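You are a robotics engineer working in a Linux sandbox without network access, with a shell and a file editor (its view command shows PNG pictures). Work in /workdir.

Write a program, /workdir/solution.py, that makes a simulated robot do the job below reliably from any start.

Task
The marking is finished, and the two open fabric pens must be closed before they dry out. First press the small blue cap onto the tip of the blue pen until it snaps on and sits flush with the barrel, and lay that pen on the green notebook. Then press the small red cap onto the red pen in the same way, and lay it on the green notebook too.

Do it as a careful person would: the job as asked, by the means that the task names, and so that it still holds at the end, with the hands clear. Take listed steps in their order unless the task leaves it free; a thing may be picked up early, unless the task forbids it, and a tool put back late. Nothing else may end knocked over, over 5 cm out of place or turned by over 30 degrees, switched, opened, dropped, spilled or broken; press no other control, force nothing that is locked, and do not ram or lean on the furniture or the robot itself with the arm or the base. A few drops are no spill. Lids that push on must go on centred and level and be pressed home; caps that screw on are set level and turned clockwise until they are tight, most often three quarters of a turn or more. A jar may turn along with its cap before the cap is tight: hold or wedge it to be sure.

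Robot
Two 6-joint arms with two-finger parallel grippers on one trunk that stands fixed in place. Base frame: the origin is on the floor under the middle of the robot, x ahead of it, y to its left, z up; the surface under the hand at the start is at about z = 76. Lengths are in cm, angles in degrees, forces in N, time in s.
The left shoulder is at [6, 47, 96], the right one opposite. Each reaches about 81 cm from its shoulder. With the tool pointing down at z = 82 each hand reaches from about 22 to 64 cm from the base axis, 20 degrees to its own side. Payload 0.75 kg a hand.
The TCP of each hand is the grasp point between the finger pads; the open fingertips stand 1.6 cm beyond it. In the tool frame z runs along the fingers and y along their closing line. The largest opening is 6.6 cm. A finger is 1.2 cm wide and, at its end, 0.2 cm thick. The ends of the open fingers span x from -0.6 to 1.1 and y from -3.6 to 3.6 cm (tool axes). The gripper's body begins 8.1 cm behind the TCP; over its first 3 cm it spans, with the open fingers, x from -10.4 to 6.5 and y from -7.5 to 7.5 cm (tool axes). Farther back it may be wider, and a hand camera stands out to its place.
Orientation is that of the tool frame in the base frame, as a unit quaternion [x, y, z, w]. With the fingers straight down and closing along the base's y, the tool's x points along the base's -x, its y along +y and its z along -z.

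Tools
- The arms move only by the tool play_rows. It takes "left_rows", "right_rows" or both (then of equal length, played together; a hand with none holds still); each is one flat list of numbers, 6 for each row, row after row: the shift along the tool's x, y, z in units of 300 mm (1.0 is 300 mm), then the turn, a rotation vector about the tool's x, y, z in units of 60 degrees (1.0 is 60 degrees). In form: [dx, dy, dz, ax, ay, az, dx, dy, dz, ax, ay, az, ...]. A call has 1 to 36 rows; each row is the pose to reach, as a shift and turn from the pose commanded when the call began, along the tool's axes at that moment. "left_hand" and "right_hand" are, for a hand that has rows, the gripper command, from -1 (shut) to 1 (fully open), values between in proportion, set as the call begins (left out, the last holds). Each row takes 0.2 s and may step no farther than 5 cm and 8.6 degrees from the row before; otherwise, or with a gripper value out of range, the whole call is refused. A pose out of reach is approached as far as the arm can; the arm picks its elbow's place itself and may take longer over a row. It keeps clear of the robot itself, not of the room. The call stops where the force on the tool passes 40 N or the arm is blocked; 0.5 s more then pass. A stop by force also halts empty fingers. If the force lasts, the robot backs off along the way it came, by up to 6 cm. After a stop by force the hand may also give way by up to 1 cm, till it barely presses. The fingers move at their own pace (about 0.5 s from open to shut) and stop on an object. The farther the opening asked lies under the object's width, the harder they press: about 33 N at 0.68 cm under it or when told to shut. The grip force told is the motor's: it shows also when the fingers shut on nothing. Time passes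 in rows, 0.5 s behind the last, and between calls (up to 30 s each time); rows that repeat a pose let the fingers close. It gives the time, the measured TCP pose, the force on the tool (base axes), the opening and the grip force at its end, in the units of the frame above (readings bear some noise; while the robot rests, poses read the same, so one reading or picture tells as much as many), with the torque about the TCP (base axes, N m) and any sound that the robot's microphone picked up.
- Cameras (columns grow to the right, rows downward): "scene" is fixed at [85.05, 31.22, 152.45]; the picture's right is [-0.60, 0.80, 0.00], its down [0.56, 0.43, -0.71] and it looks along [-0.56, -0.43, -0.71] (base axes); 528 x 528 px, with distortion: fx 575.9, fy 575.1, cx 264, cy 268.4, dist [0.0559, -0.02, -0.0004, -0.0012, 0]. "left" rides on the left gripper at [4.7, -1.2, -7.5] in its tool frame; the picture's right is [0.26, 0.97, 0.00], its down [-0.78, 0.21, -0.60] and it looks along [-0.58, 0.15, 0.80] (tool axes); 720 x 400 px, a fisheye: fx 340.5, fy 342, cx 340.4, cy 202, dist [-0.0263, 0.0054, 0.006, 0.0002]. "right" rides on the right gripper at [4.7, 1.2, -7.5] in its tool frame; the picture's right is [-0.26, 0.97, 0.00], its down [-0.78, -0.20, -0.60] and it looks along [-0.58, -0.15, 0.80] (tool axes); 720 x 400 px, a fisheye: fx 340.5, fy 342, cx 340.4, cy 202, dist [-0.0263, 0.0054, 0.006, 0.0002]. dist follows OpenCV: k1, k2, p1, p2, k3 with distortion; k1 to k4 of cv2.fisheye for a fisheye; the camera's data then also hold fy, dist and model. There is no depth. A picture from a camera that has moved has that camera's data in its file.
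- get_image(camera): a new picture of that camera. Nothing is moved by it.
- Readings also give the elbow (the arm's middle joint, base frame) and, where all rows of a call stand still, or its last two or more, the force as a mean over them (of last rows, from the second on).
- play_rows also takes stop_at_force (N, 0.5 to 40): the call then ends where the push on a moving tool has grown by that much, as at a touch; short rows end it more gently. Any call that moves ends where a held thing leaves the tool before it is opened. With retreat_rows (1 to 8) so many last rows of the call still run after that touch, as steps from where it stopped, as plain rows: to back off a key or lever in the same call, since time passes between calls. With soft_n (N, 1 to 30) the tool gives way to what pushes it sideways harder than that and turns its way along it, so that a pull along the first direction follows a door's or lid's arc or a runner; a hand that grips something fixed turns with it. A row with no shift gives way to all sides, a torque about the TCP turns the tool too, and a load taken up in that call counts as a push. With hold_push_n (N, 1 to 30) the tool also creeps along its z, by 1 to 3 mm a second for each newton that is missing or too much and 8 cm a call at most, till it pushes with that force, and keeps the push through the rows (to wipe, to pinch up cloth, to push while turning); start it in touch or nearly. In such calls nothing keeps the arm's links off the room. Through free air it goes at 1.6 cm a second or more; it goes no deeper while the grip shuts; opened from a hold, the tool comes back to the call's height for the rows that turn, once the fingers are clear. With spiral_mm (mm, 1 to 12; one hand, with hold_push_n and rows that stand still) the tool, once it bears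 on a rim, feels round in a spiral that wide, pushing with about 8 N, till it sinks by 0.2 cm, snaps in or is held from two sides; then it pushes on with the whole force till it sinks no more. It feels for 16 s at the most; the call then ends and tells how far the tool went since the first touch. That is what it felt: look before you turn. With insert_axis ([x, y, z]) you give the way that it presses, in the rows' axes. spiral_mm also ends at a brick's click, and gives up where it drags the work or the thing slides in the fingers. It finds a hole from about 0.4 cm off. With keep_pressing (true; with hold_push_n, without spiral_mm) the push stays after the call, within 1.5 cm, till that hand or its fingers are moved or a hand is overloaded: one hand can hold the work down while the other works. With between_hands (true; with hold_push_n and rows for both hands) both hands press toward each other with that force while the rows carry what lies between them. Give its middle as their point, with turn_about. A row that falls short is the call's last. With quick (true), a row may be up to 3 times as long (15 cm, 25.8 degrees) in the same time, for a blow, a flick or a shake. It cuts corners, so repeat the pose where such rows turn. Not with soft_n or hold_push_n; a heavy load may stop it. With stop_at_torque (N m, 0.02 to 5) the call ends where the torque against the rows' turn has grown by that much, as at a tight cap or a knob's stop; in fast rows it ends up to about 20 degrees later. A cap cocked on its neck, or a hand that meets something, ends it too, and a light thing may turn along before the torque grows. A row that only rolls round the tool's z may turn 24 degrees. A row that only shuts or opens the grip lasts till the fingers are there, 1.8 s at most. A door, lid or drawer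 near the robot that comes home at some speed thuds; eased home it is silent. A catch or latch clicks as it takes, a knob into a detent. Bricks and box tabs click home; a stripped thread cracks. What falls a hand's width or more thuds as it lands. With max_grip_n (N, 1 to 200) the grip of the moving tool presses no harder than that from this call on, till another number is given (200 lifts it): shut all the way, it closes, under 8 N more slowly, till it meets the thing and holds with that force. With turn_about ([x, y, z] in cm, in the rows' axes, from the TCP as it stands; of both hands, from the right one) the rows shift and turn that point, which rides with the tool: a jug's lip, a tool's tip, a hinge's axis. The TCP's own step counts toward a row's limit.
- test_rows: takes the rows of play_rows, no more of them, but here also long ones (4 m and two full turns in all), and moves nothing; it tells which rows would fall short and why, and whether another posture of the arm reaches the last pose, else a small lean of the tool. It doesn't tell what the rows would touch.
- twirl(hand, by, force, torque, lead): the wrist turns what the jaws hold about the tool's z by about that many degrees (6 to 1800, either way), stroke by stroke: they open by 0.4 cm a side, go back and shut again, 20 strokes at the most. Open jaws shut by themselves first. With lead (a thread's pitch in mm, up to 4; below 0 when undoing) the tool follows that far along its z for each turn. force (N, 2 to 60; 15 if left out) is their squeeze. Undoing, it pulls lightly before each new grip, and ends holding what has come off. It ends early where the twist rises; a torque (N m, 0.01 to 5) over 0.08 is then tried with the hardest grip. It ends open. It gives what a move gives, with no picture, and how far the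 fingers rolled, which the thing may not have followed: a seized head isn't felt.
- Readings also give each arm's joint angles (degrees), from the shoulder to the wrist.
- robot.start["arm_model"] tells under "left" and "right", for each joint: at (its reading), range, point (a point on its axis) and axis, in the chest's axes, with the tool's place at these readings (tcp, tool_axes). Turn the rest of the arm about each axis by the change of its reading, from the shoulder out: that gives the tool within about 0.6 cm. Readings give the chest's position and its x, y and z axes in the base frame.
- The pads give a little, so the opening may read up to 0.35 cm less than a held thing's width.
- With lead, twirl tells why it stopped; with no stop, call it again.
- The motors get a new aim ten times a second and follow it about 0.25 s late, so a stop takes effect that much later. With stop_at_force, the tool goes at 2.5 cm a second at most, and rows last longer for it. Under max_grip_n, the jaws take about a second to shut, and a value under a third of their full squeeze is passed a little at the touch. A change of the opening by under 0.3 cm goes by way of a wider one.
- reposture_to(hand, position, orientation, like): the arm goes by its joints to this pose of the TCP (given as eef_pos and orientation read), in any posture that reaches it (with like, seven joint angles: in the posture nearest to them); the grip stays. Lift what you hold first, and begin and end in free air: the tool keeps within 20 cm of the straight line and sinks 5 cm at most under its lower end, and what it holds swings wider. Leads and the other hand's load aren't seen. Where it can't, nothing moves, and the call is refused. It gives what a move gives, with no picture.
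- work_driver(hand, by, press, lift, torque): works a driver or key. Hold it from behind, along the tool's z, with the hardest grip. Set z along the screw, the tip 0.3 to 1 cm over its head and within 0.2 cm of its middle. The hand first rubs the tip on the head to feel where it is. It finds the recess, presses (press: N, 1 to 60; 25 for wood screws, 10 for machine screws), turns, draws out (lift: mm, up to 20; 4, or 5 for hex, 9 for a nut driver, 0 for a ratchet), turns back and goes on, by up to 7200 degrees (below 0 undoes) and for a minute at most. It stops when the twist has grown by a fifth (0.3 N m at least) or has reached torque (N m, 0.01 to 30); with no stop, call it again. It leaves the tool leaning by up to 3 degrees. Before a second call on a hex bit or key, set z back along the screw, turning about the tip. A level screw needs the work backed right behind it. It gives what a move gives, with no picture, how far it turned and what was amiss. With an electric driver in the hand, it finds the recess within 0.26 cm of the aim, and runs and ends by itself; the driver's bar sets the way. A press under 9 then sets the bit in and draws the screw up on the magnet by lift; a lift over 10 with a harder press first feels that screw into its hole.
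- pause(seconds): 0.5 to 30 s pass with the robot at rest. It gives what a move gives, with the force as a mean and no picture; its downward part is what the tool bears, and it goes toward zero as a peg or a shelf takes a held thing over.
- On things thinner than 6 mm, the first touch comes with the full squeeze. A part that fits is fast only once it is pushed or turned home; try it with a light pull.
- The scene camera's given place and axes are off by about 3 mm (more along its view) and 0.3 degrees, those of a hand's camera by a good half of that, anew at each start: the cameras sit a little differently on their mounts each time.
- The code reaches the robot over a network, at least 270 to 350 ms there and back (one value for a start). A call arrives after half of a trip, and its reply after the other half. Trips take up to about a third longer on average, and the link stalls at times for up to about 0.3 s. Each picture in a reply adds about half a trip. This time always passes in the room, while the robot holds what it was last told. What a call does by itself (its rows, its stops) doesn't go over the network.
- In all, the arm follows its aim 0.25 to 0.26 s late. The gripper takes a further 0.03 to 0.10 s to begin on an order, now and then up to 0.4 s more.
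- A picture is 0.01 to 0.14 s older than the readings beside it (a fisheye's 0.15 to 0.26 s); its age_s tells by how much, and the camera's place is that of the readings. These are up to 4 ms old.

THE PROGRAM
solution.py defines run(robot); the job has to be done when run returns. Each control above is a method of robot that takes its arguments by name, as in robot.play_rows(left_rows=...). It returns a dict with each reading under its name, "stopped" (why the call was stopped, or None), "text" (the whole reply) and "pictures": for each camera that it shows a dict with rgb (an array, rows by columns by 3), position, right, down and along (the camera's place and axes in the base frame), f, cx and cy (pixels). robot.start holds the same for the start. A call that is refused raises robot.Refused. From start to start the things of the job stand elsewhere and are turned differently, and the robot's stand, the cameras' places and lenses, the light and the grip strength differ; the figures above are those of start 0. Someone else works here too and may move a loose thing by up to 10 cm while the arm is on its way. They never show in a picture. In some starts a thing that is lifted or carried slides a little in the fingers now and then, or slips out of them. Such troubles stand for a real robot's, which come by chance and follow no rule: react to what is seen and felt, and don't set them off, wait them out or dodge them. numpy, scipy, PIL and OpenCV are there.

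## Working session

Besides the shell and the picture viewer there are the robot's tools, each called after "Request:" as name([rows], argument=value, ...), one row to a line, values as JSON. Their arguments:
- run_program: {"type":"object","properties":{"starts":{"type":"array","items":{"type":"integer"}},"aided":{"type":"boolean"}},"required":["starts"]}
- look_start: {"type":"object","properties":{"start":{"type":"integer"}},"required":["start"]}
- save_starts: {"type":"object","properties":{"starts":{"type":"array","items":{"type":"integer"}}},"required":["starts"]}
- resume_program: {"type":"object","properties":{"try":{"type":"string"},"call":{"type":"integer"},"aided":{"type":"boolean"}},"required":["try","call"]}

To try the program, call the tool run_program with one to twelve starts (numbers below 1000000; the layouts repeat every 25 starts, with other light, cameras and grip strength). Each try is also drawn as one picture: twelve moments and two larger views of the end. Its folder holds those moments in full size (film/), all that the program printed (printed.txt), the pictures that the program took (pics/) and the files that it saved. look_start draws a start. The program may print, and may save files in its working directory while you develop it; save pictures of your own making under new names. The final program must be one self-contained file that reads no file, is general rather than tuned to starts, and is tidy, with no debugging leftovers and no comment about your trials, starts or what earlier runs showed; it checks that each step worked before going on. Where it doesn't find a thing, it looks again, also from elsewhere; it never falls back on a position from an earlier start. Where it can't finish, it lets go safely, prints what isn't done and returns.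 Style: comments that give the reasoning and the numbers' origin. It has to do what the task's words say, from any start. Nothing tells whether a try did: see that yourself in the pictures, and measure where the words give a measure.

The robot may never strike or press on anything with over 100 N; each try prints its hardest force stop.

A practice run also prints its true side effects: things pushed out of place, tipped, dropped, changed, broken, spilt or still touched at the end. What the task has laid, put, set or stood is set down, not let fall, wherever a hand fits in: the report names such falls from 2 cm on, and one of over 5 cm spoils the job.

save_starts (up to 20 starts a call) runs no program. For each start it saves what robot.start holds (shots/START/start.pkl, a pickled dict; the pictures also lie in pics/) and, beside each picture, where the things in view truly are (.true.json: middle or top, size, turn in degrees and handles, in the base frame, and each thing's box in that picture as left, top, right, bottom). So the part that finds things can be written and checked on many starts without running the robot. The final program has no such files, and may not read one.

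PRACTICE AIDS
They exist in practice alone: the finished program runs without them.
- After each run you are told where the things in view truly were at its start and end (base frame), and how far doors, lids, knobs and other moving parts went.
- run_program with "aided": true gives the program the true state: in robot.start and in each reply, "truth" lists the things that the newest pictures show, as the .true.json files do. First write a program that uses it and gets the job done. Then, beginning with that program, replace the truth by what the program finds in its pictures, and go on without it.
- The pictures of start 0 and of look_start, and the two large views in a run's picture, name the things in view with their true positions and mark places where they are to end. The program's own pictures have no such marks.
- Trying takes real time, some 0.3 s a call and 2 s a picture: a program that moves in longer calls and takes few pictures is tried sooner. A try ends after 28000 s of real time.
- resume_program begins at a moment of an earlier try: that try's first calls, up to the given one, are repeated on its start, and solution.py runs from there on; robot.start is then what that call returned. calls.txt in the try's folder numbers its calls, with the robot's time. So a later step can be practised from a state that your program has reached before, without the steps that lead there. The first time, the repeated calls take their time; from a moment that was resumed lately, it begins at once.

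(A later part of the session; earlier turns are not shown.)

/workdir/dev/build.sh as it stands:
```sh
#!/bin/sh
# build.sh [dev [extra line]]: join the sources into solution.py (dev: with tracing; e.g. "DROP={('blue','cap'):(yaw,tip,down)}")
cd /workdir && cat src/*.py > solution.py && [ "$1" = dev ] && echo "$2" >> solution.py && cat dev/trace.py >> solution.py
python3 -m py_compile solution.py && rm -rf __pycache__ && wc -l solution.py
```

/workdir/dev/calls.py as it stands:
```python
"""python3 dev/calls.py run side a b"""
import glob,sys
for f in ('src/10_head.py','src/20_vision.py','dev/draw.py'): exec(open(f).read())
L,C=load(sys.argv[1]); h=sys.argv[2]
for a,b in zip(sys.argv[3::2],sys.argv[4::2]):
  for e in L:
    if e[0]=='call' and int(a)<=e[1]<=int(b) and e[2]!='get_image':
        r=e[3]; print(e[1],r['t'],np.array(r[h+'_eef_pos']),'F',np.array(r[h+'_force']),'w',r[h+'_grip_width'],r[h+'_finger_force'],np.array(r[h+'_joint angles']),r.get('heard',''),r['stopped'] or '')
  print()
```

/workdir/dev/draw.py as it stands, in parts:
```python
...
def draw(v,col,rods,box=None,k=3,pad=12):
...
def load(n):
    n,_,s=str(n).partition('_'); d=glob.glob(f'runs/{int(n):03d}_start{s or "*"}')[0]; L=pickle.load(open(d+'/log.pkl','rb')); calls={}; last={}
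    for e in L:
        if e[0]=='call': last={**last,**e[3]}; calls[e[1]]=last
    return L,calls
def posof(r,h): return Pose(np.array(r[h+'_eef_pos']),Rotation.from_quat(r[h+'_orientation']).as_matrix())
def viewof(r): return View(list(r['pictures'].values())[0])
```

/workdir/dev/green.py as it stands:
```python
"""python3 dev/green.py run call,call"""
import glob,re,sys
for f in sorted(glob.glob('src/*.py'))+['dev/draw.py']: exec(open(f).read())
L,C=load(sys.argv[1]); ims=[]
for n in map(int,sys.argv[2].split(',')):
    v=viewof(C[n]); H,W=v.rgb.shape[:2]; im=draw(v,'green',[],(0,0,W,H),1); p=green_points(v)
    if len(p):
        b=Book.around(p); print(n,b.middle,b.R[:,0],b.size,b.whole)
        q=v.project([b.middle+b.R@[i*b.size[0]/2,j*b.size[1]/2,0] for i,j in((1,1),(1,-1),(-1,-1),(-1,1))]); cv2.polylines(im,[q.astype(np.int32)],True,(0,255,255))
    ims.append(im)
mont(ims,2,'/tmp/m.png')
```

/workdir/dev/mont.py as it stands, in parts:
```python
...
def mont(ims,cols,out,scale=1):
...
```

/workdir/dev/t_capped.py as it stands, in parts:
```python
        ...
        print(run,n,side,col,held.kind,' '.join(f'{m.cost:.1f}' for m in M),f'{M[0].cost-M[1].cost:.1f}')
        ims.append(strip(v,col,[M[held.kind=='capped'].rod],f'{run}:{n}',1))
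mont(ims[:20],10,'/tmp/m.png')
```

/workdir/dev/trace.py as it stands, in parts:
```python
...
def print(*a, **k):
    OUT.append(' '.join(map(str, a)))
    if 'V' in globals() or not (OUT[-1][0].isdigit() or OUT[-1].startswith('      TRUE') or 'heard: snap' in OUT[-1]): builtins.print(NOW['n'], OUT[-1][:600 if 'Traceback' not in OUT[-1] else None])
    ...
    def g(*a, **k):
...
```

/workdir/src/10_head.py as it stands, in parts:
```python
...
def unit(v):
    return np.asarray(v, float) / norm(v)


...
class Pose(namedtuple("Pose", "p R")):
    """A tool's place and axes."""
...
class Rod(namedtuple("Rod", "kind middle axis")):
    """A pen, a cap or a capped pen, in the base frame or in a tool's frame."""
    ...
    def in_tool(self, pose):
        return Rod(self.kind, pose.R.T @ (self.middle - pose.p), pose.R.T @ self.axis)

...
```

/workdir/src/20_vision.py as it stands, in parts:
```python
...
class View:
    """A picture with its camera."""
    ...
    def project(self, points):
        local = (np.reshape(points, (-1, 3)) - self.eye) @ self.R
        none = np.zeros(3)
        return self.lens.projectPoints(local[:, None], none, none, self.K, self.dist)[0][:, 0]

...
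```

Request:
run_program(starts=[8,10,11,12,13,14], aided=true)

```text
start 8: the program ran to its end; ended at 312 s after 184 calls; force stops 0; side effects: blue pen is still touched; picture: runs/012_start8/film.png
truly, at the start (base frame, cm): blue fabric pen middle [41.3, 13.7, 76.5], turned -3.0 degrees; notebook middle [50.0, -15.3, 76.7], turned -92.0 degrees; red fabric pen middle [33.3, 13.7, 76.5], turned -3.0 degrees; pen cap middle [31.0, -7.0, 77.7], turned -90.0 degrees; pen cap middle [37.0, -7.0, 77.7], turned -90.0 degrees; pattern weight middle [59.0, 23.5, 77.5], turned -90.0 degrees; pocket welt piece middle [67.0, -12.0, 76.1], its own corners [[58.0, -7.0, 76.0], [58.0, -17.0, 76.0], [76.0, -17.0, 76.1], [76.0, -7.0, 76.0]], 100% lying open; pattern weight middle [66.5, 23.7, 77.5], turned -70.0 degrees
truly, at the end (base frame, cm): blue fabric pen middle [28.5, 30.9, 96.9], turned -34.0 degrees; notebook middle [50.0, -15.3, 76.7], turned -92.0 degrees; red fabric pen middle [33.3, 13.7, 76.5], turned -3.0 degrees; pen cap middle [32.9, 27.6, 98.6], turned -95.0 degrees; pen cap middle [31.0, -7.0, 77.7], turned -90.0 degrees; pattern weight middle [66.5, 23.7, 77.5], turned -70.0 degrees
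81 Trying again: the blue capped is not before the right hand.
99 Trying again: the right hand gets no clear sight of the pen.
117 Trying again: the right hand gets no clear sight of the pen.
133    !! 133 ['right hand out of reach, approached as far as the arm can: row 4 (row 4: joint 5 at its end (1 is at the shoulder); short by 1.6 cm and 0.0 degrees)']
133 Trying again: the right arm stopped: out of reach.
151 Trying again: the blue capped is not before the right hand.
169 Trying again: the right hand gets no clear sight of the pen.
178    !! 178 ["right hand out of reach, approached as far as the arm can: row 3 (row 3: the arm would meet the robot's body; short by 1.8 cm and 0.0 degrees)"]
178 Trying again: the right arm stopped: out of reach.
180    !! 180 ["right hand out of reach, approached as far as the arm can: row 1 (row 1: the arm would meet the robot's body; short by 0.9 cm and 6.0 degrees)"]
180 Giving up: the right arm stopped: out of reach. Not done: lay the blue pen on the notebook; cap the red pen; lay the red pen on the notebook; see that the blue pen still lies there.
181    !! 181 ["right hand out of reach, approached as far as the arm can: row 1 (row 1: the arm would meet the robot's body; short by 0.4 cm and 6.0 degrees)"]
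181 While withdrawing: the right arm stopped: out of reach.

start 10: the program ran to its end; ended at 557 s after 340 calls; force stops 2, the hardest at 40 N; side effects: red pen/cap tipped; picture: runs/012_start10/film.png
truly, at the start (base frame, cm): blue fabric pen middle [46.3, 8.7, 76.5], turned -3.0 degrees; notebook middle [55.6, -20.6, 76.7], turned 98.0 degrees; red fabric pen middle [38.3, 8.7, 76.5], turned -3.0 degrees; pen cap middle [42.0, -12.0, 77.7], turned -90.0 degrees; pen cap middle [36.0, -12.0, 77.7], turned -90.0 degrees; pattern weight middle [64.0, 18.5, 77.5], turned -90.0 degrees; pattern weight middle [71.5, 18.7, 77.5], turned -70.0 degrees; pocket welt piece middle [72.0, -17.0, 76.1], its own corners [[63.0, -12.0, 76.0], [63.0, -22.0, 76.0], [81.0, -22.0, 76.1], [81.0, -12.0, 76.0]], 100% lying open
truly, at the end (base frame, cm): blue fabric pen middle [55.6, -22.3, 77.9], turned -71.0 degrees; notebook middle [55.7, -20.6, 76.7], turned 98.0 degrees; red fabric pen middle [37.4, 9.0, 76.5], turned 0.0 degrees; pen cap middle [61.1, -20.4, 78.0], turned -71.0 degrees; pattern weight middle [64.0, 18.5, 77.5], turned -90.0 degrees
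88    !! 88 ['stopped in row 2 (right hand): the force on the tool passed its limit at 40 N (the readings are from after the stop); the commanded pose is now the measured one']
88 Trying again: the right arm stopped: stopped in row 2 (right hand): the force on the tool passed its limit at 40 N (the readings are from after the stop); the commanded pose is now the measured one.
103    !! 103 ['stopped in row 2 (right hand): the force on the tool passed its limit at 40 N (the readings are from after the stop); the commanded pose is now the measured one']
103 Trying again: the right arm stopped: stopped in row 2 (right hand): the force on the tool passed its limit at 40 N (the readings are from after the stop); the commanded pose is now the measured one.
158 Trying again: the right hand has lost what it held.
188 Trying again: the nib has met the cap's rim.
212 Trying again: the nib has met the cap's rim.
235 Trying again: the nib has met the cap's rim.
260 Trying again: the nib has met the cap's rim.
283 Trying again: the nib has met the cap's rim.
286    !! 286 ['heard: thud', 'stopped in row 7 (right hand): the held thing left the tool; the commanded pose is now the measured one']
286 Trying again: the right hand has lost what it held.
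317 Giving up: the red cap is not where it was seen. Not done: cap the red pen; lay the red pen on the notebook; see that the blue pen still lies there.

start 11: the program ran to its end; ended at 481 s after 246 calls; force stops 0; side effects: red pen/cap tipped; picture: runs/012_start11/film.png
truly, at the start (base frame, cm): blue fabric pen middle [46.3, 18.7, 76.5], turned -3.0 degrees; notebook middle [43.8, -18.8, 76.6], turned 21.0 degrees; red fabric pen middle [38.3, 18.7, 76.5], turned -3.0 degrees; pen cap middle [36.0, -2.0, 77.7], turned -90.0 degrees; pen cap middle [42.0, -2.0, 77.7], turned -90.0 degrees; pattern weight middle [64.0, 28.5, 77.5], turned -90.0 degrees
truly, at the end (base frame, cm): blue fabric pen middle [46.4, -19.4, 77.9], turned 38.0 degrees; notebook middle [43.8, -18.8, 76.6], turned 21.0 degrees; red fabric pen middle [38.0, 19.1, 76.5], turned 1.0 degrees; pen cap middle [42.5, -15.1, 77.9], turned 40.0 degrees; pen cap middle [37.1, -2.1, 76.6], turned -52.0 degrees; pattern weight middle [64.0, 28.5, 77.5], turned -90.0 degrees
5 Trying again: the blue pen is not before the left hand.
137 Trying again: the right hand has lost what it held.
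150 Trying again: the red cap is not where it was seen.
163 Trying again: the red cap is not where it was seen.
176 Trying again: the red cap is not where it was seen.
189 Trying again: the red cap is not where it was seen.
202 Trying again: the red cap is not where it was seen.
215 Trying again: the red cap is not where it was seen.
228 Giving up: the red cap is not where it was seen. Not done: cap the red pen; lay the red pen on the notebook; see that the blue pen still lies there.

start 12: the program ran to its end; ended at 302 s after 163 calls; force stops 0; side effects: none; picture: runs/012_start12/film.png
truly, at the start (base frame, cm): blue fabric pen middle [41.3, 8.7, 76.5], turned -3.0 degrees; notebook middle [50.1, -18.0, 76.6], turned 0.0 degrees; red fabric pen middle [33.3, 8.7, 76.5], turned -3.0 degrees; pen cap middle [37.0, -12.0, 77.7], turned -90.0 degrees; pen cap middle [31.0, -12.0, 77.7], turned -90.0 degrees; pattern weight middle [59.0, 18.5, 77.5], turned -90.0 degrees; pocket welt piece middle [67.0, -17.0, 76.1], its own corners [[58.0, -12.0, 76.0], [58.0, -22.0, 76.0], [76.0, -22.0, 76.1], [76.0, -12.0, 76.0]], 100% lying open; pattern weight middle [66.5, 18.7, 77.5], turned -70.0 degrees
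truly, at the end (base frame, cm): blue fabric pen middle [41.2, 9.5, 76.5], turned 3.0 degrees; notebook middle [50.1, -18.0, 76.6], turned 0.0 degrees; red fabric pen middle [33.3, 8.7, 76.5], turned -3.0 degrees; pen cap middle [31.0, -12.0, 77.7], turned -90.0 degrees; pen cap middle [36.4, -13.1, 77.7], turned -88.0 degrees; pattern weight middle [59.0, 18.5, 77.5], turned -90.0 degrees; pocket welt piece middle [67.0, -17.0, 76.1], its own corners [[58.0, -12.0, 76.0], [58.0, -22.0, 76.0], [76.0, -22.0, 76.1], [76.0, -12.0, 76.0]], 100% lying open
35    !! 35 ['right hand out of reach, approached as far as the arm can: row 5 (row 5: the arm is stretched; short by 0.4 cm and 1.0 degrees)']
37 Trying again: the right arm stopped: out of reach.
47    !! 47 ['right hand out of reach, approached as far as the arm can: row 7 (row 7: joint 5 at its end (1 is at the shoulder); short by 0.4 cm and 0.0 degrees)']
49 Trying again: the right arm stopped: out of reach.
59    !! 59 ['right hand out of reach, approached as far as the arm can: row 5 (row 5: the arm is stretched; short by 0.4 cm and 2.0 degrees)']
61 Trying again: the right arm stopped: out of reach.
71    !! 71 ['right hand out of reach, approached as far as the arm can: row 7 (row 7: joint 5 at its end (1 is at the shoulder); short by 0.6 cm and 0.0 degrees)']
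73 Trying again: the right arm stopped: out of reach.
83    !! 83 ['right hand out of reach, approached as far as the arm can: row 7 (row 7: joint 5 at its end (1 is at the shoulder); short by 1.0 cm and 0.0 degrees)']
85 Trying again: the right arm stopped: out of reach.
95    !! 95 ['right hand out of reach, approached as far as the arm can: row 7 (row 7: joint 5 at its end (1 is at the shoulder); short by 1.0 cm and 0.0 degrees)']
97 Trying again: the right arm stopped: out of reach.
107    !! 107 ['right hand out of reach, approached as far as the arm can: row 7 (row 7: joint 5 at its end (1 is at the shoulder); short by 0.9 cm and 0.0 degrees)']
109 Trying again: the right arm stopped: out of reach.
119    !! 119 ['right hand out of reach, approached as far as the arm can: row 7 (row 7: joint 5 at its end (1 is at the shoulder); short by 1.0 cm and 1.0 degrees)']
121 Giving up: the right arm stopped: out of reach. Not done: cap the blue pen; lay the blue pen on the notebook; cap the red pen; lay the red pen on the notebook; see that the blue pen still lies there.

start 13: the program ran to its end; ended at 352 s after 207 calls; force stops 0; side effects: none; picture: runs/012_start13/film.png
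truly, at the start (base frame, cm): blue fabric pen middle [41.3, 3.7, 76.5], turned -3.0 degrees; notebook middle [48.5, -19.1, 76.6], turned 4.0 degrees; red fabric pen middle [33.3, 3.7, 76.5], turned -3.0 degrees; pen cap middle [37.0, -17.0, 77.7], turned -90.0 degrees; pen cap middle [31.0, -17.0, 77.7], turned -90.0 degrees; pattern weight middle [59.0, 13.5, 77.5], turned -90.0 degrees; pattern weight middle [66.5, 13.7, 77.5], turned -70.0 degrees; pocket welt piece middle [67.0, -22.0, 76.1], its own corners [[58.0, -17.0, 76.0], [58.0, -27.0, 76.0], [76.0, -27.0, 76.1], [76.0, -17.0, 76.0]], 100% lying open
truly, at the end (base frame, cm): blue fabric pen middle [41.4, 3.0, 76.6], turned 3.0 degrees; notebook middle [48.5, -19.1, 76.6], turned 4.0 degrees; red fabric pen middle [33.3, 3.7, 76.5], turned -3.0 degrees; pen cap middle [31.0, -17.0, 77.7], turned -90.0 degrees; pen cap middle [41.3, 8.7, 76.6], turned 4.0 degrees; pattern weight middle [59.0, 13.5, 77.5], turned -90.0 degrees; pocket welt piece middle [67.0, -22.0, 76.1], its own corners [[58.0, -17.0, 76.0], [58.0, -27.0, 76.0], [76.0, -27.0, 76.1], [76.0, -17.0, 76.0]], 100% lying open
83 Trying again: the right hand missed the capped.
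96 Trying again: the right hand missed the capped.
109 Trying again: the right hand missed the capped.
122 Trying again: the right hand missed the capped.
135 Trying again: the right hand missed the capped.
150 Trying again: the right hand missed the capped.
165 Trying again: the right hand missed the capped.
179 Giving up: the right hand missed the capped. Not done: lay the blue pen on the notebook; cap the red pen; lay the red pen on the notebook; see that the blue pen still lies there.

start 14: the program ran to its end; ended at 379 s after 216 calls; force stops 0; side effects: red pen/cap tipped; picture: runs/012_start14/film.png
truly, at the start (base frame, cm): blue fabric pen middle [41.3, 13.7, 76.5], turned -3.0 degrees; notebook middle [50.1, -14.4, 76.7], turned 94.0 degrees; red fabric pen middle [33.3, 13.7, 76.5], turned -3.0 degrees; pen cap middle [31.0, -7.0, 77.7], turned -90.0 degrees; pen cap middle [37.0, -7.0, 77.7], turned -90.0 degrees; pattern weight middle [59.0, 23.5, 77.5], turned -90.0 degrees
truly, at the end (base frame, cm): blue fabric pen middle [49.5, -17.6, 77.9], turned -74.0 degrees; notebook middle [50.2, -14.3, 76.6], turned 94.0 degrees; red fabric pen middle [33.5, 14.4, 76.5], turned 5.0 degrees; pen cap middle [37.7, -11.7, 76.6], turned 39.0 degrees; pen cap middle [55.1, -16.0, 77.9], turned -75.0 degrees; pattern weight middle [59.0, 23.5, 77.5], turned -90.0 degrees; pattern weight middle [66.5, 23.7, 77.5], turned -70.0 degrees
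129 Trying again: the right hand has lost what it held.
141 Trying again: the red cap is not where it was seen.
150 Trying again: the red cap is not where it was seen.
159 Trying again: the red cap is not where it was seen.
168 Trying again: the red cap is not where it was seen.
177 Trying again: the red cap is not where it was seen.
186 Trying again: the red cap is not where it was seen.
195 Giving up: the red cap is not where it was seen. Not done: cap the red pen; lay the red pen on the notebook; see that the blue pen still lies there.
```

```bash
cd /workdir; cat > dev/tr.sh <<'EOF'
#!/bin/sh
# tr.sh run start from to [width]
awk -v a=$3 -v b=$4 '/^[0-9]/{n=$1+0} n>=a && n<=b' runs/$(printf %03d $1)_start$2/trace.txt | sed 's/  */ /g; s/\[ /[/g' | cut -c1-${5:-230}
EOF
chmod +x dev/tr.sh; dev/tr.sh 12 8 64 99; echo; dev/tr.sh 12 13 68 84; echo; dev/tr.sh 12 12 26 37
```

```text
66 107s wears_cap left -> True 
67 107s held_match view67 capped[2.05 0. 1.05][-1. 0. 0.01] -> [capped[1.89 -0.1 1.17][-1. 0. -0.] a1.00 f0.54 c112.5, False] gain 1.1
 TRUE [('blue fa', [35.6, -0.8, 95.4], -59.0, 22), ('pen cap', [37.4, 0.2, 100.7], -84.0, 22)]
69 111s held_match view69 capped[2.05 0. 1.05][-1. 0. 0.01] -> [capped[1.88 -0.13 1.16][-1. -0. -0.01] a1.00 f0.68 c105.9, False] gain 1.3
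 TRUE [('blue fa', [35.5, -0.7, 95.4], -59.0, 22), ('pen cap', [37.4, 0.3, 100.8], -84.0, 22)]
72 118s sight right capped[37. -0.26 94.85][0.32 0.19 0.93] 2.50 1.00 -> [capped[33.4 5.2 98.15][0.19 -0.08 0.98], True] a0.98 f0.61
 TRUE [('blue fa', [35.6, -0.7, 95.5], -59.0, 22), ('pen cap', [37.4, 0.4, 100.9], -84.0, 22)]
74 120s sight right capped[33.4 5.2 98.15][0.19 -0.08 0.98] 2.50 1.00 -> [capped[36.17 3.71 99.88][0.05 0.07 1. ], False] a0.83 f0.59
76 123s sight right capped[36.17 3.71 99.88][0.05 0.07 1. ] 2.50 1.00 -> [capped[33.96 5.04 99.44][0.2 -0.08 0.98], True] a0.90 f0.84
 TRUE [('blue fa', [35.6, -0.7, 95.6], -59.0, 22), ('pen cap', [37.4, 0.4, 101.0], -84.0, 22)]
78 125s sight right capped[33.96 5.04 99.44][0.2 -0.08 0.98] 2.50 1.00 -> [capped[36.91 4.5 99.88][-0.07 -0.01 1. ], False] a0.74 f0.58
80 128s sight right capped[36.91 4.5 99.88][-0.07 -0.01 1. ] 2.50 1.00 RAISED Setback('the blue capped is not before the right hand')
81 130s hand_over left [-1.70, 20] RAISED Setback('the blue capped is not before the right hand')
Trying again: the blue capped is not before the right hand.
 TRUE [('blue fa', [35.6, -0.8, 95.7], -58.0, 22), ('pen cap', [37.2, 0.7, 101.0], -82.0, 22)]
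82 130s held_match view82 capped[2.05 0. 1.05][-1. 0. 0.01] -> [capped[1.45 -0.11 1.31][-1. 0.01 -0.04] a1.00 f0.71 c103.1, True] gain 4.5
 TRUE [('blue fa', [35.6, -0.6, 96.0], -58.0, 21), ('pen cap', [37.1, 0.8, 101.4], -83.0, 21)]
86 139s held_match view86 capped[1.45 -0.11 1.31][-1. 0.01 -0.04] -> [capped[1.37 -0.11 1.41][-1. 0.01 -0.04] a1.00 f0.73 c109.9, False] gain 0.4
 TRUE [('blue fa', [35.5, -0.6, 95.9], -58.0, 21), ('pen cap', [37.0, 0.8, 101.3], -83.0, 21)]
88 144s sight right capped[37.29 -0.05 96. ][0.28 0.23 0.93] 2.50 1.00 -> [capped[33.73 6.25 99.54][0.11 -0.03 0.99], True] a0.89 f0.60
90 147s sight right capped[33.73 6.25 99.54][0.11 -0.03 0.99] 2.50 1.00 -> [capped[36.19 3.85 100.97][-0.05 0.13 0.99], False] a0.81 f0.61
 TRUE [('blue fa', [35.5, -0.6, 95.9], -57.0, 21), ('pen cap', [36.9, 0.9, 101.3], -82.0, 21)]
92 149s sight right capped[36.19 3.85 100.97][-0.05 0.13 0.99] 2.50 1.00 -> [capped[33.38 5.61 100.16][0.14 -0.02 0.99], False] a0.87 f0.92
 TRUE [('pen cap', [36.9, 0.9, 101.4], -82.0, 21)]
94 152s sight right capped[33.38 5.61 100.16][0.14 -0.02 0.99] 2.50 1.00 -> [capped[36.37 4.29 100.55][-0.1 0.1 0.99], False] a0.75 f0.64
 TRUE [('blue fa', [35.5, -0.6, 96.0], -57.0, 21)]
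96 154s sight right capped[36.37 4.29 100.55][-0.1 0.1 0.99] 2.50 1.00 -> [capped[33.32 6.15 101.93][0.17 -0. 0.99], False] a0.71 f0.95
98 157s sight right capped[33.32 6.15 101.93][0.17 -0. 0.99] 2.50 1.00 -> [capped[38.24 5.09 102.54][-0.14 0.09 0.99], False] a0.68 f0.66
99 160s hand_over left [-1.70, 20] RAISED Setback('the right hand gets no clear sight of the pen')
Trying again: the right hand gets no clear sight of the pen.

69 106s held_match view69 capped[2.11 0. 1.16][-1. 0. -0.] -> [capped[1.85 0.11 1.24][-1. 0. -0.05] a1.00 f0.59 c124.5, False] gain 2.5
 TRUE [('blue fa', [37.1, 0.0, 94.5], -89.0, 24), ('pen cap', [39.1, 1.3, 99.8], -75.0, 24)]
72 113s sight right capped[37.18 -0.06 94.99][0.3 0.22 0.93] 2.50 1.00 -> [capped[37.7 1.67 96.63][0.25 0.07 0.97], True] a0.99 f0.86
 TRUE [('blue fa', [37.1, 0.0, 94.6], -89.0, 24)]
74 115s sight right capped[37.7 1.67 96.63][0.25 0.07 0.97] 2.50 1.00 -> [capped[38.42 1.82 97.37][0.21 0.06 0.98], True] a0.95 f0.84
 TRUE [('pen cap', [39.1, 1.3, 99.9], -75.0, 24)]
76 118s sight right capped[38.42 1.82 97.37][0.21 0.06 0.98] 0.50 0.50 -> [capped[37.67 1.16 96.7 ][0.24 0.09 0.97], True] a0.94 f0.80
 TRUE [('blue fa', [37.1, 0.1, 94.6], -89.0, 24)]
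78 120s sight right capped[37.67 1.16 96.7 ][0.24 0.09 0.97] 0.50 0.50 -> [capped[37.59 1.2 96.63][0.24 0.09 0.97], True] a0.95 f0.80
80 125s settle right P[36.85 0.5 95.11]z[0.56 0.81 0.14]x[-0.05 0.2 -0.98] -> None at [36.83 0.47 95.12] lead [0.08 0.12 -0.16]
82 129s grip right capped[37.59 1.2 96.63][0.24 0.09 0.97] RAISED Setback('the right hand missed the capped')
83 130s hand_over left [-1.70, 20] RAISED Setback('the right hand missed the capped')
Trying again: the right hand missed the capped.
 TRUE [('blue fa', [37.3, 0.2, 94.8], -88.0, 24), ('pen cap', [39.2, 1.5, 100.1], -74.0, 24)]
84 130s held_match view84 capped[2.11 0. 1.16][-1. 0. -0.] -> [capped[1.8 0.09 1.24][-1. -0. -0.05] a1.00 f0.61 c121.8, False] gain 3.7
 TRUE [('blue fa', [37.2, 0.1, 95.0], -88.0, 24), ('pen cap', [39.1, 1.5, 100.2], -75.0, 24)]

30 53s held_match view30 pen[2.11 0. 0.5 ][-1. 0. 0.] -> [pen[2.3 0.06 0.65][-1. 0. 0.01] a1.00 f0.63 c95.0, False] gain 1.9
 TRUE [('blue fa', [39.0, -11.7, 91.4], -109.0, 4)]
31 53s held_match view31 cap[0.33 0. 1.31][-0.01 0. -1. ] -> [cap[0.33 -0.09 1.26][-0.02 0. -1. ] a0.93 f0.92 c25.5, False] gain 0.1
32 57s settle right P[37.54 -11.52 104.07]z[0.01 0.02 -1. ]x[-0.66 -0.75 -0.02] -> None at [37.26 -11.62 103.79] lead [0.03 -0.1 -0.21]
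 TRUE [('blue fa', [39.0, -11.8, 91.4], -109.0, 4), ('pen cap', [36.9, -11.3, 102.4], -89.0, 1)]
 TRUE [('pen cap', [37.0, -11.3, 102.4], -89.0, 1)]
34 57s paired_match 1.40 -> [3.33 0.99 -0.41 0.05 0.06 0. ] a0.00 f0.00 a0.99 f0.79 OFF [-2.64 -0.34 0.13] gap 3.45 ang [-4.17 -7.46 0.23]
 !! 35 ['right hand out of reach, approached as far as the arm can: row 5 (row 5: the arm is stretched; short by 0.4 cm and 1.0 degrees)']
35 61s settle right P[41.11 -9.82 103.14]z[-0.06 -0.12 -0.99]x[-0.69 -0.71 0.13] RAISED Setback('the right arm stopped: out of reach')
Trying again: the right arm stopped: out of reach.
 TRUE [('blue fa', [39.0, -11.9, 91.4], -109.0, 4), ('pen cap', [29.6, -29.6, 95.9], -102.0, 1)]
```

```bash
cd /workdir && cat > dev/full.py <<'EOF'
"""python3 dev/full.py run:call,call ...: overlay the logged fits on whole pictures"""
import glob,sys
for f in ('src/10_head.py','src/20_vision.py','dev/draw.py'): exec(open(f).read())
ims=[]
for a in sys.argv[1:]:
    run,want=a.split(':'); L,C=load(run)
    for n in map(int,want.split(',')):
        F=[e for e in L if e[0]=='fit' and e[1]==n]; v=viewof(C[n]); col=[e for e in L if e[0]=='fit' and e[1]<=n+1][-1][3]
        im=draw(v,col,[Rod(*e[2]) for e in F],(110,0,610,400),1); cv2.putText(im,f'{run}:{n}',(4,20),0,.7,(255,0,255),2); ims.append(im)
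mont(ims,min(3,len(ims)),'/tmp/m.png')
EOF
python3 dev/full.py 12_8:72,74,76 12_13:72,74,78; python3 dev/calls.py 12_8 right 70 77;  python3 dev/calls.py 12_13 right 70 82; python3 dev/calls.py 12_12 right 32 35
```

```text
70 116.5 [31.78 -8.03 92.09] F [-3.1 -7.4  8. ] w 6.59 0.1 [ 57.1  21.1   0.  138.5   1.6 -65.    8.7]  
71 117.7 [32.01 -6.86 91.81] F [-3.4 -8.3  9.5] w 6.59 0.0 [ 57.5  26.3   0.  135.8   1.2 -72.4   9.4]  
73 120.3 [28.62  0.08 93.22] F [-1.4 -8.6  7.4] w 6.59 0.0 [ 70.7  39.1   0.  121.1  16.9 -88.2   6.2]  
75 122.7 [32.11 -2.17 93.46] F [  2.9   8.6 -13.8] w 6.59 0.0 [ 61.7  35.9   0.  124.4   5.  -84.4  -2. ]  
77 125.0 [29.19 -0.1  94.28] F [-2.6 -8.4  8.7] w 6.59 0.0 [ 69.7  36.9   0.  121.7  16.1 -86.4   6. ]  

70 111.8 [32.26 -8.05 92.11] F [-5.  -7.4  7. ] w 6.56 0.1 [ 56.1  20.7   0.  138.    0.3 -63.3   6.5]  
71 113.0 [32.29 -6.85 91.89] F [-4.  -7.5  8.4] w 6.56 0.1 [ 56.9  25.5   0.  135.6   0.3 -70.3   6.9]  
73 115.4 [32.88 -4.31 92.32] F [-4.1 -7.3  9. ] w 6.56 0.1 [ 59.5  33.    0.  128.8   4.5 -80.    8.2]  
75 117.7 [35.81 -1.3  94.48] F [-5.5 -5.9 -2.2] w 2.96 0.1 [ 57.9  32.9   0.  120.2   3.  -72.7   6.7]  
77 119.8 [35.3 -1.9 93.5] F [  6.1   9.6 -12.5] w 2.96 0.1 [ 57.9  32.2   0.  122.2   2.6 -71.3   6.9]  
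79 122.8 [36.77  0.17 95.63] F [-10.5 -14.    5.8] w 2.96 0.1 [ 57.7  31.7   0.  116.7   2.5 -66.3   6.9]  
80 125.1 [36.83  0.47 95.12] F [ -7.7 -11.2   5.9] w 2.96 0.1 [ 57.8  32.8   0.  116.    2.4 -66.7   6.9]  
81 126.9 [36.75  0.56 95.14] F [-7.3 -9.2  4.2] w 0.54 32.2 [ 57.8  32.8   0.  115.8   2.2 -66.6   7.2]  
82 128.9 [36.84  0.54 95.11] F [-5.  -6.9  7.2] w 2.96 0.1 [ 57.8  32.9   0.  115.7   2.5 -66.6   7.1]  

32 57.0 [ 37.26 -11.62 103.79] F [6.  6.8 6.5] w 1.17 24.5 [48.6 22.4  0.  63.1 -0.1 93.4  0.2]  
35 61.1 [ 40.04  -9.9  106.06] F [-12.6 -13.8  -7. ] w 1.17 23.9 [ 48.3  44.6   0.   20.3  -2.5 121.2   0.6]  
```

View /tmp/m.png

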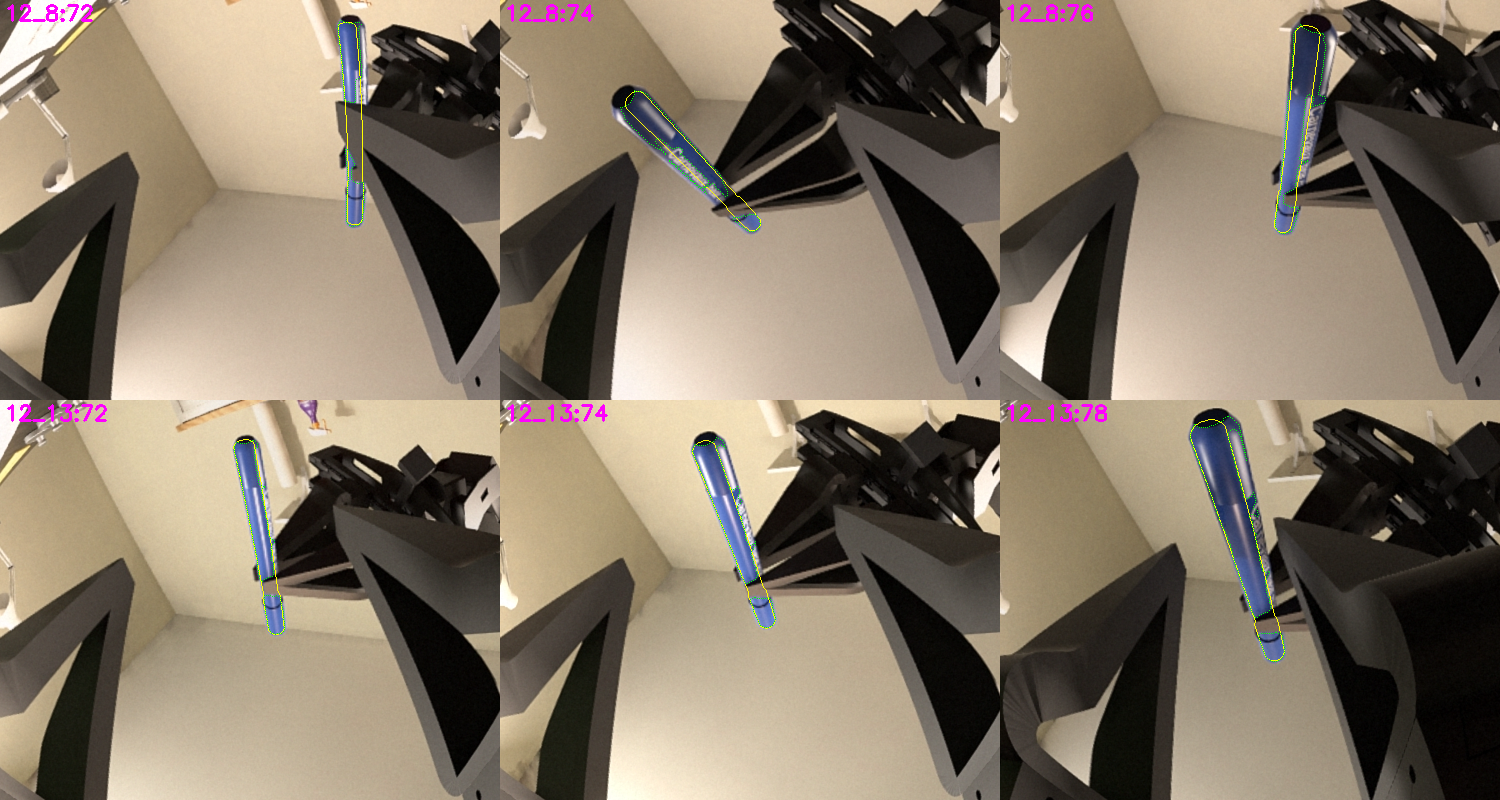

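```bash
cd /workdir
cat > dev/mkset.py <<'EOF'
"""collect all sightings of logged runs -> /tmp/sights.pkl"""
import glob,re,sys
for f in sorted(glob.glob('src/*.py'))+['dev/draw.py']: exec(open(f).read())
def rod(s):
    k,a,b=re.search(r'([a-z]+)\[([^]]*)\]\[([^]]*)\]',s).groups(); return (k,np.array(a.split(),float),unit(np.array(b.split(),float)))
S=[]
for d in sorted(glob.glob('runs/0[0-9][0-9]_*')):
    r,s=d[5:].split('_start')
    if int(r)<int(sys.argv[1]) or not glob.glob(d+'/log.pkl'): continue
    L,C=load(f'{r}_{s}'); lines=list(open((glob.glob(d+'/trace.txt')+[d+'/printed.txt'])[0]))
    for i,l in enumerate(lines):
        w=l.split()
        if 'resting_rods' in l: col=w[4]
        if len(w)>3 and w[2]=='sight':
            n=int(w[0]); g=[m for m in lines[i:] if ' grip ' in m or ' hand_over ' in m][:1]; wd=None
            if g and ' grip ' in g[0]: k=int(g[0].split()[0])-('RAISED' in g[0]); wd=C[k][w[3]+'_grip_width']; gp=tuple(posof(C[k],w[3]))
            else: gp=None
            S.append(dict(name=f'{int(r)}_{s}:{n}',pic=list(C[n]['pictures'].values())[0],pose=tuple(posof(C[n],w[3])),guess=rod(l),col=col,width=wd,grip=gp,truth=C[n].get('truth')))
pickle.dump(S,open('/tmp/sights.pkl','wb')); print(len(S))
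EOF
python3 dev/mkset.py 9; cat > /tmp/t.py <<'EOF'
import glob,re,sys
for f in sorted(glob.glob('src/*.py'))+['dev/draw.py']: exec(open(f).read())
S=pickle.load(open('/tmp/sights.pkl','rb'))
s=[s for s in S if s['name']=='12_13:78'][0]; print(s['truth'])
rows=[]
for run,n,col in (('11_2',None,'red'),('11_3',None,'red'),('10_7',None,'red'),('10_6',None,'red'),('11_3',None,'blue'),('12_13',None,'blue')):
    L,C=load(run); e=[e for e in L if e[0]=='fit' and e[3]==col and e[2][0]=='pen' and e[1]>0][0]; v=viewof(C[e[1]]); r=Rod(*e[2])
    side=unit(np.cross(r.axis,r.middle-v.eye)); a,b=np.meshgrid(np.arange(-7.5,7.5,.01),np.arange(-.8,.8,.01))
    uv=v.project(r.middle+a[...,None]*r.axis+b[...,None]*side).reshape(*a.shape,2).astype(np.float32)
    im=cv2.remap(v.rgb[...,::-1].copy(),uv[...,0],uv[...,1],cv2.INTER_LINEAR); f=im.astype(float); ex=f[...,2 if col=='red' else 0]-f[...,1]
    print(run,r.middle[2],[round(float((p/np.percentile(p,65)).clip(0,1).__gt__(.5).nonzero()[0].ptp() if 0 else np.ptp(np.flatnonzero(p>.5*np.percentile(p,65)))/200),3) for p in (ex[:,int(100*(x+7.5)):int(100*(x+8))].mean(1) for x in (-6,-5,-4,-3,-2,-1,0,1,2,3,4.4,4.9))])
    for x in range(50,1500,100): im[:8,x]=255
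    rows.append(im)
cv2.imwrite('/tmp/m.png',np.vstack(rows))
EOF
python3 /tmp/t.py
```

```text
176
[{'name': 'blue fabric pen', 'centre': [37.1, 0.1, 94.6], 'size': [1.1, 1.0, 13.5], 'yaw': -89.0, 'tilt': 24, 'foot_top_z': [88.2, 101.1]}, {'name': 'notebook', 'centre': [48.5, -19.1, 76.6], 'size': [15.5, 21.0, 1.3], 'yaw': 4.0, 'tilt': 0, 'foot_top_z': [76.0, 77.3]}, {'name': 'red fabric pen', 'centre': [33.3, 3.7, 76.5], 'size': [1.1, 1.0, 13.5], 'yaw': -3.0, 'tilt': 90, 'foot_top_z': [75.8, 77.2]}, {'name': 'pen cap', 'centre': [39.1, 1.3, 99.9], 'size': [1.3, 1.3, 3.4], 'yaw': -75.0, 'tilt': 24, 'foot_top_z': [98.0, 101.8]}, {'name': 'pen cap', 'centre': [31.0, -17.0, 77.7], 'size': [1.3, 1.3, 3.4], 'yaw': -90.0, 'tilt': 0, 'foot_top_z': [76.0, 79.4]}, {'name': 'pattern weight', 'centre': [59.0, 13.5, 77.5], 'size': [5.2, 5.2, 3.0], 'yaw': -90.0, 'tilt': 0, 'foot_top_z': [76.0, 79.0]}, {'name': 'pattern weight', 'centre': [66.5, 13.7, 77.5], 'size': [5.2, 5.2, 3.0], 'yaw': -70.0, 'tilt': 0, 'foot_top_z': [76.0, 79.0]}, {'name': 'pocket welt piece', 'centre': [67.0, -22.0, 76.1], 'corners': [[76.0, -27.0, 76.1], [76.0, -17.0, 76.0], [58.0, -17.0, 76.0], [58.0, -27.0, 76.0]], 'top_z': 76.2, 'own_corners': [[58.0, -17.0, 76.0], [58.0, -27.0, 76.0], [76.0, -27.0, 76.1], [76.0, -17.0, 76.0]], 'lies_open': 1.0}, {'name': 'pattern weight', 'centre': [74.0, 13.3, 77.5], 'size': [5.2, 5.2, 3.0], 'yaw': -50.0, 'tilt': 0, 'foot_top_z': [76.0, 79.0]}]
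11_2 77.07636163785337 [0.555, 0.575, 0.53, 0.51, 0.56, 0.54, 0.54, 0.53, 0.57, 0.56, 0.445, 0.42]
11_3 77.56299439227385 [0.595, 0.595, 0.55, 0.565, 0.595, 0.59, 0.6, 0.535, 0.595, 0.575, 0.46, 0.425]
10_7 76.54880989637701 [0.525, 0.525, 0.52, 0.52, 0.53, 0.52, 0.53, 0.52, 0.535, 0.525, 0.405, 0.38]
10_6 77.28031550862595 [0.565, 0.57, 0.545, 0.555, 0.555, 0.555, 0.58, 0.56, 0.565, 0.55, 0.42, 0.415]
11_3 76.82570385100549 [0.53, 0.54, 0.525, 0.515, 0.535, 0.525, 0.535, 0.53, 0.545, 0.535, 0.43, 0.42]
12_13 76.51012167362721 [0.535, 0.535, 0.51, 0.51, 0.525, 0.5, 0.53, 0.515, 0.545, 0.52, 0.425, 0.415]
```

View /tmp/m.png

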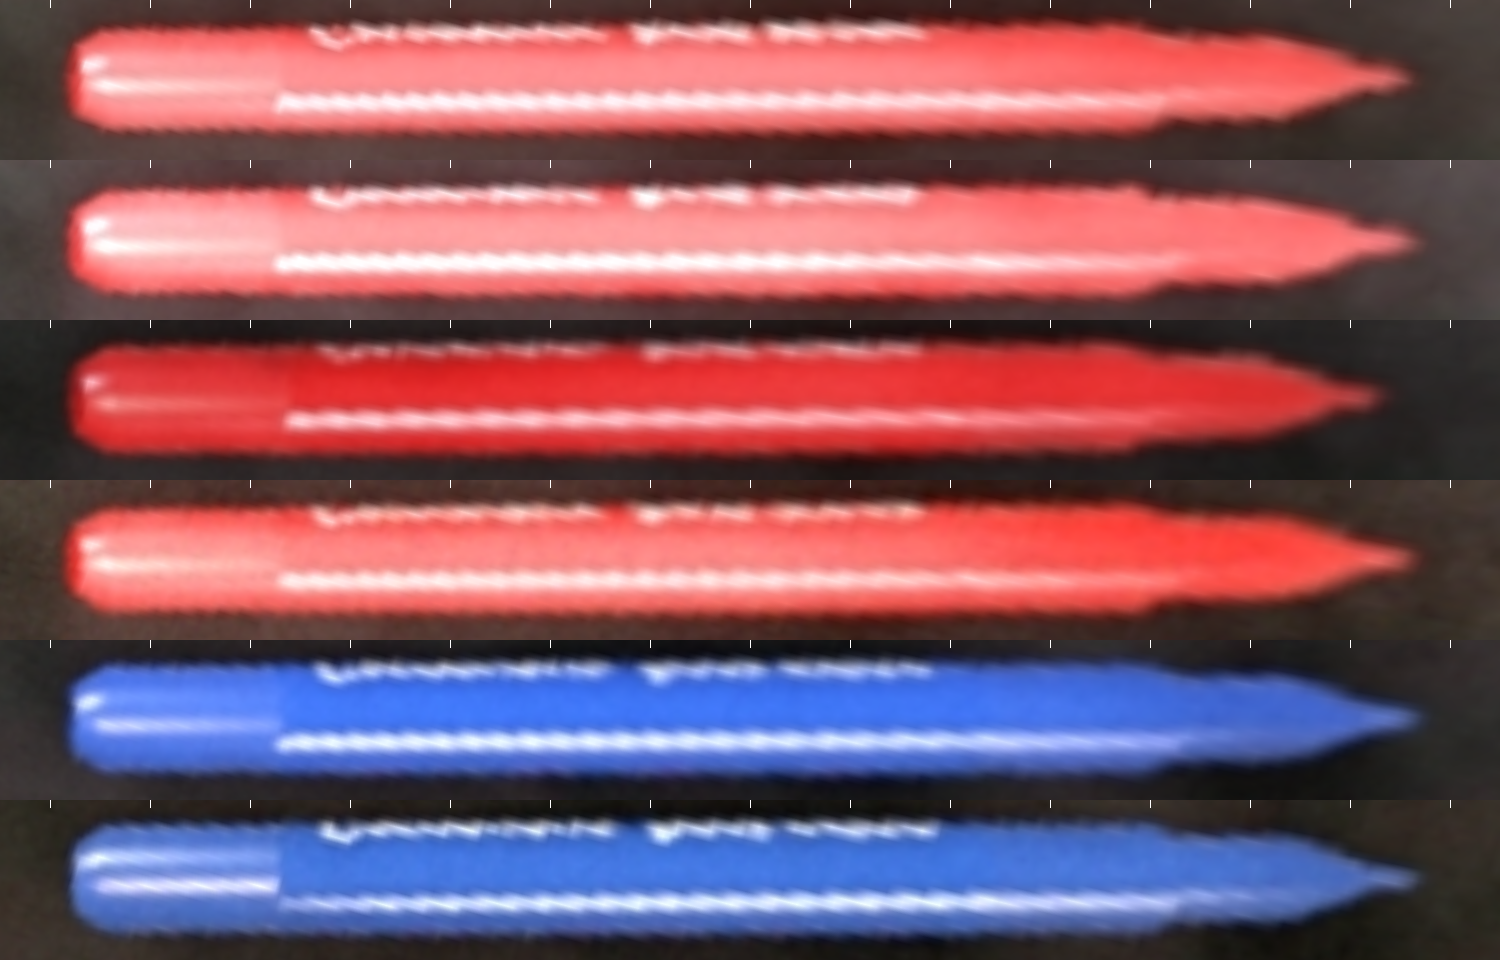

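```bash
cd /workdir && cat > /tmp/t.py <<'EOF'
import glob,re,sys
for f in sorted(glob.glob('src/*.py'))+['dev/draw.py']: exec(open(f).read())
S=pickle.load(open('/tmp/sights.pkl','rb')); ims=[]; seen=set()
for s in S:
    g=Rod(*s['guess']); P=Pose(*s['pose'])
    if g.middle[2]<85: continue
    d=g.in_tool(P); key=(s['name'].split(':')[0].split('_')[1],s['col'])
    if d.middle[2]>6 or key in seen: continue
    seen.add(key); v=View(s['pic']); im=draw(v,s['col'],[],(250,0,410,290),1.4); cv2.putText(im,f"{s['name']} {s['width']}",(4,395),0,.6,(255,0,255),2); ims.append(im)
mont(ims[:21],7,'/tmp/m.png')
EOF
python3 /tmp/t.py
```

```text
(no output)
```

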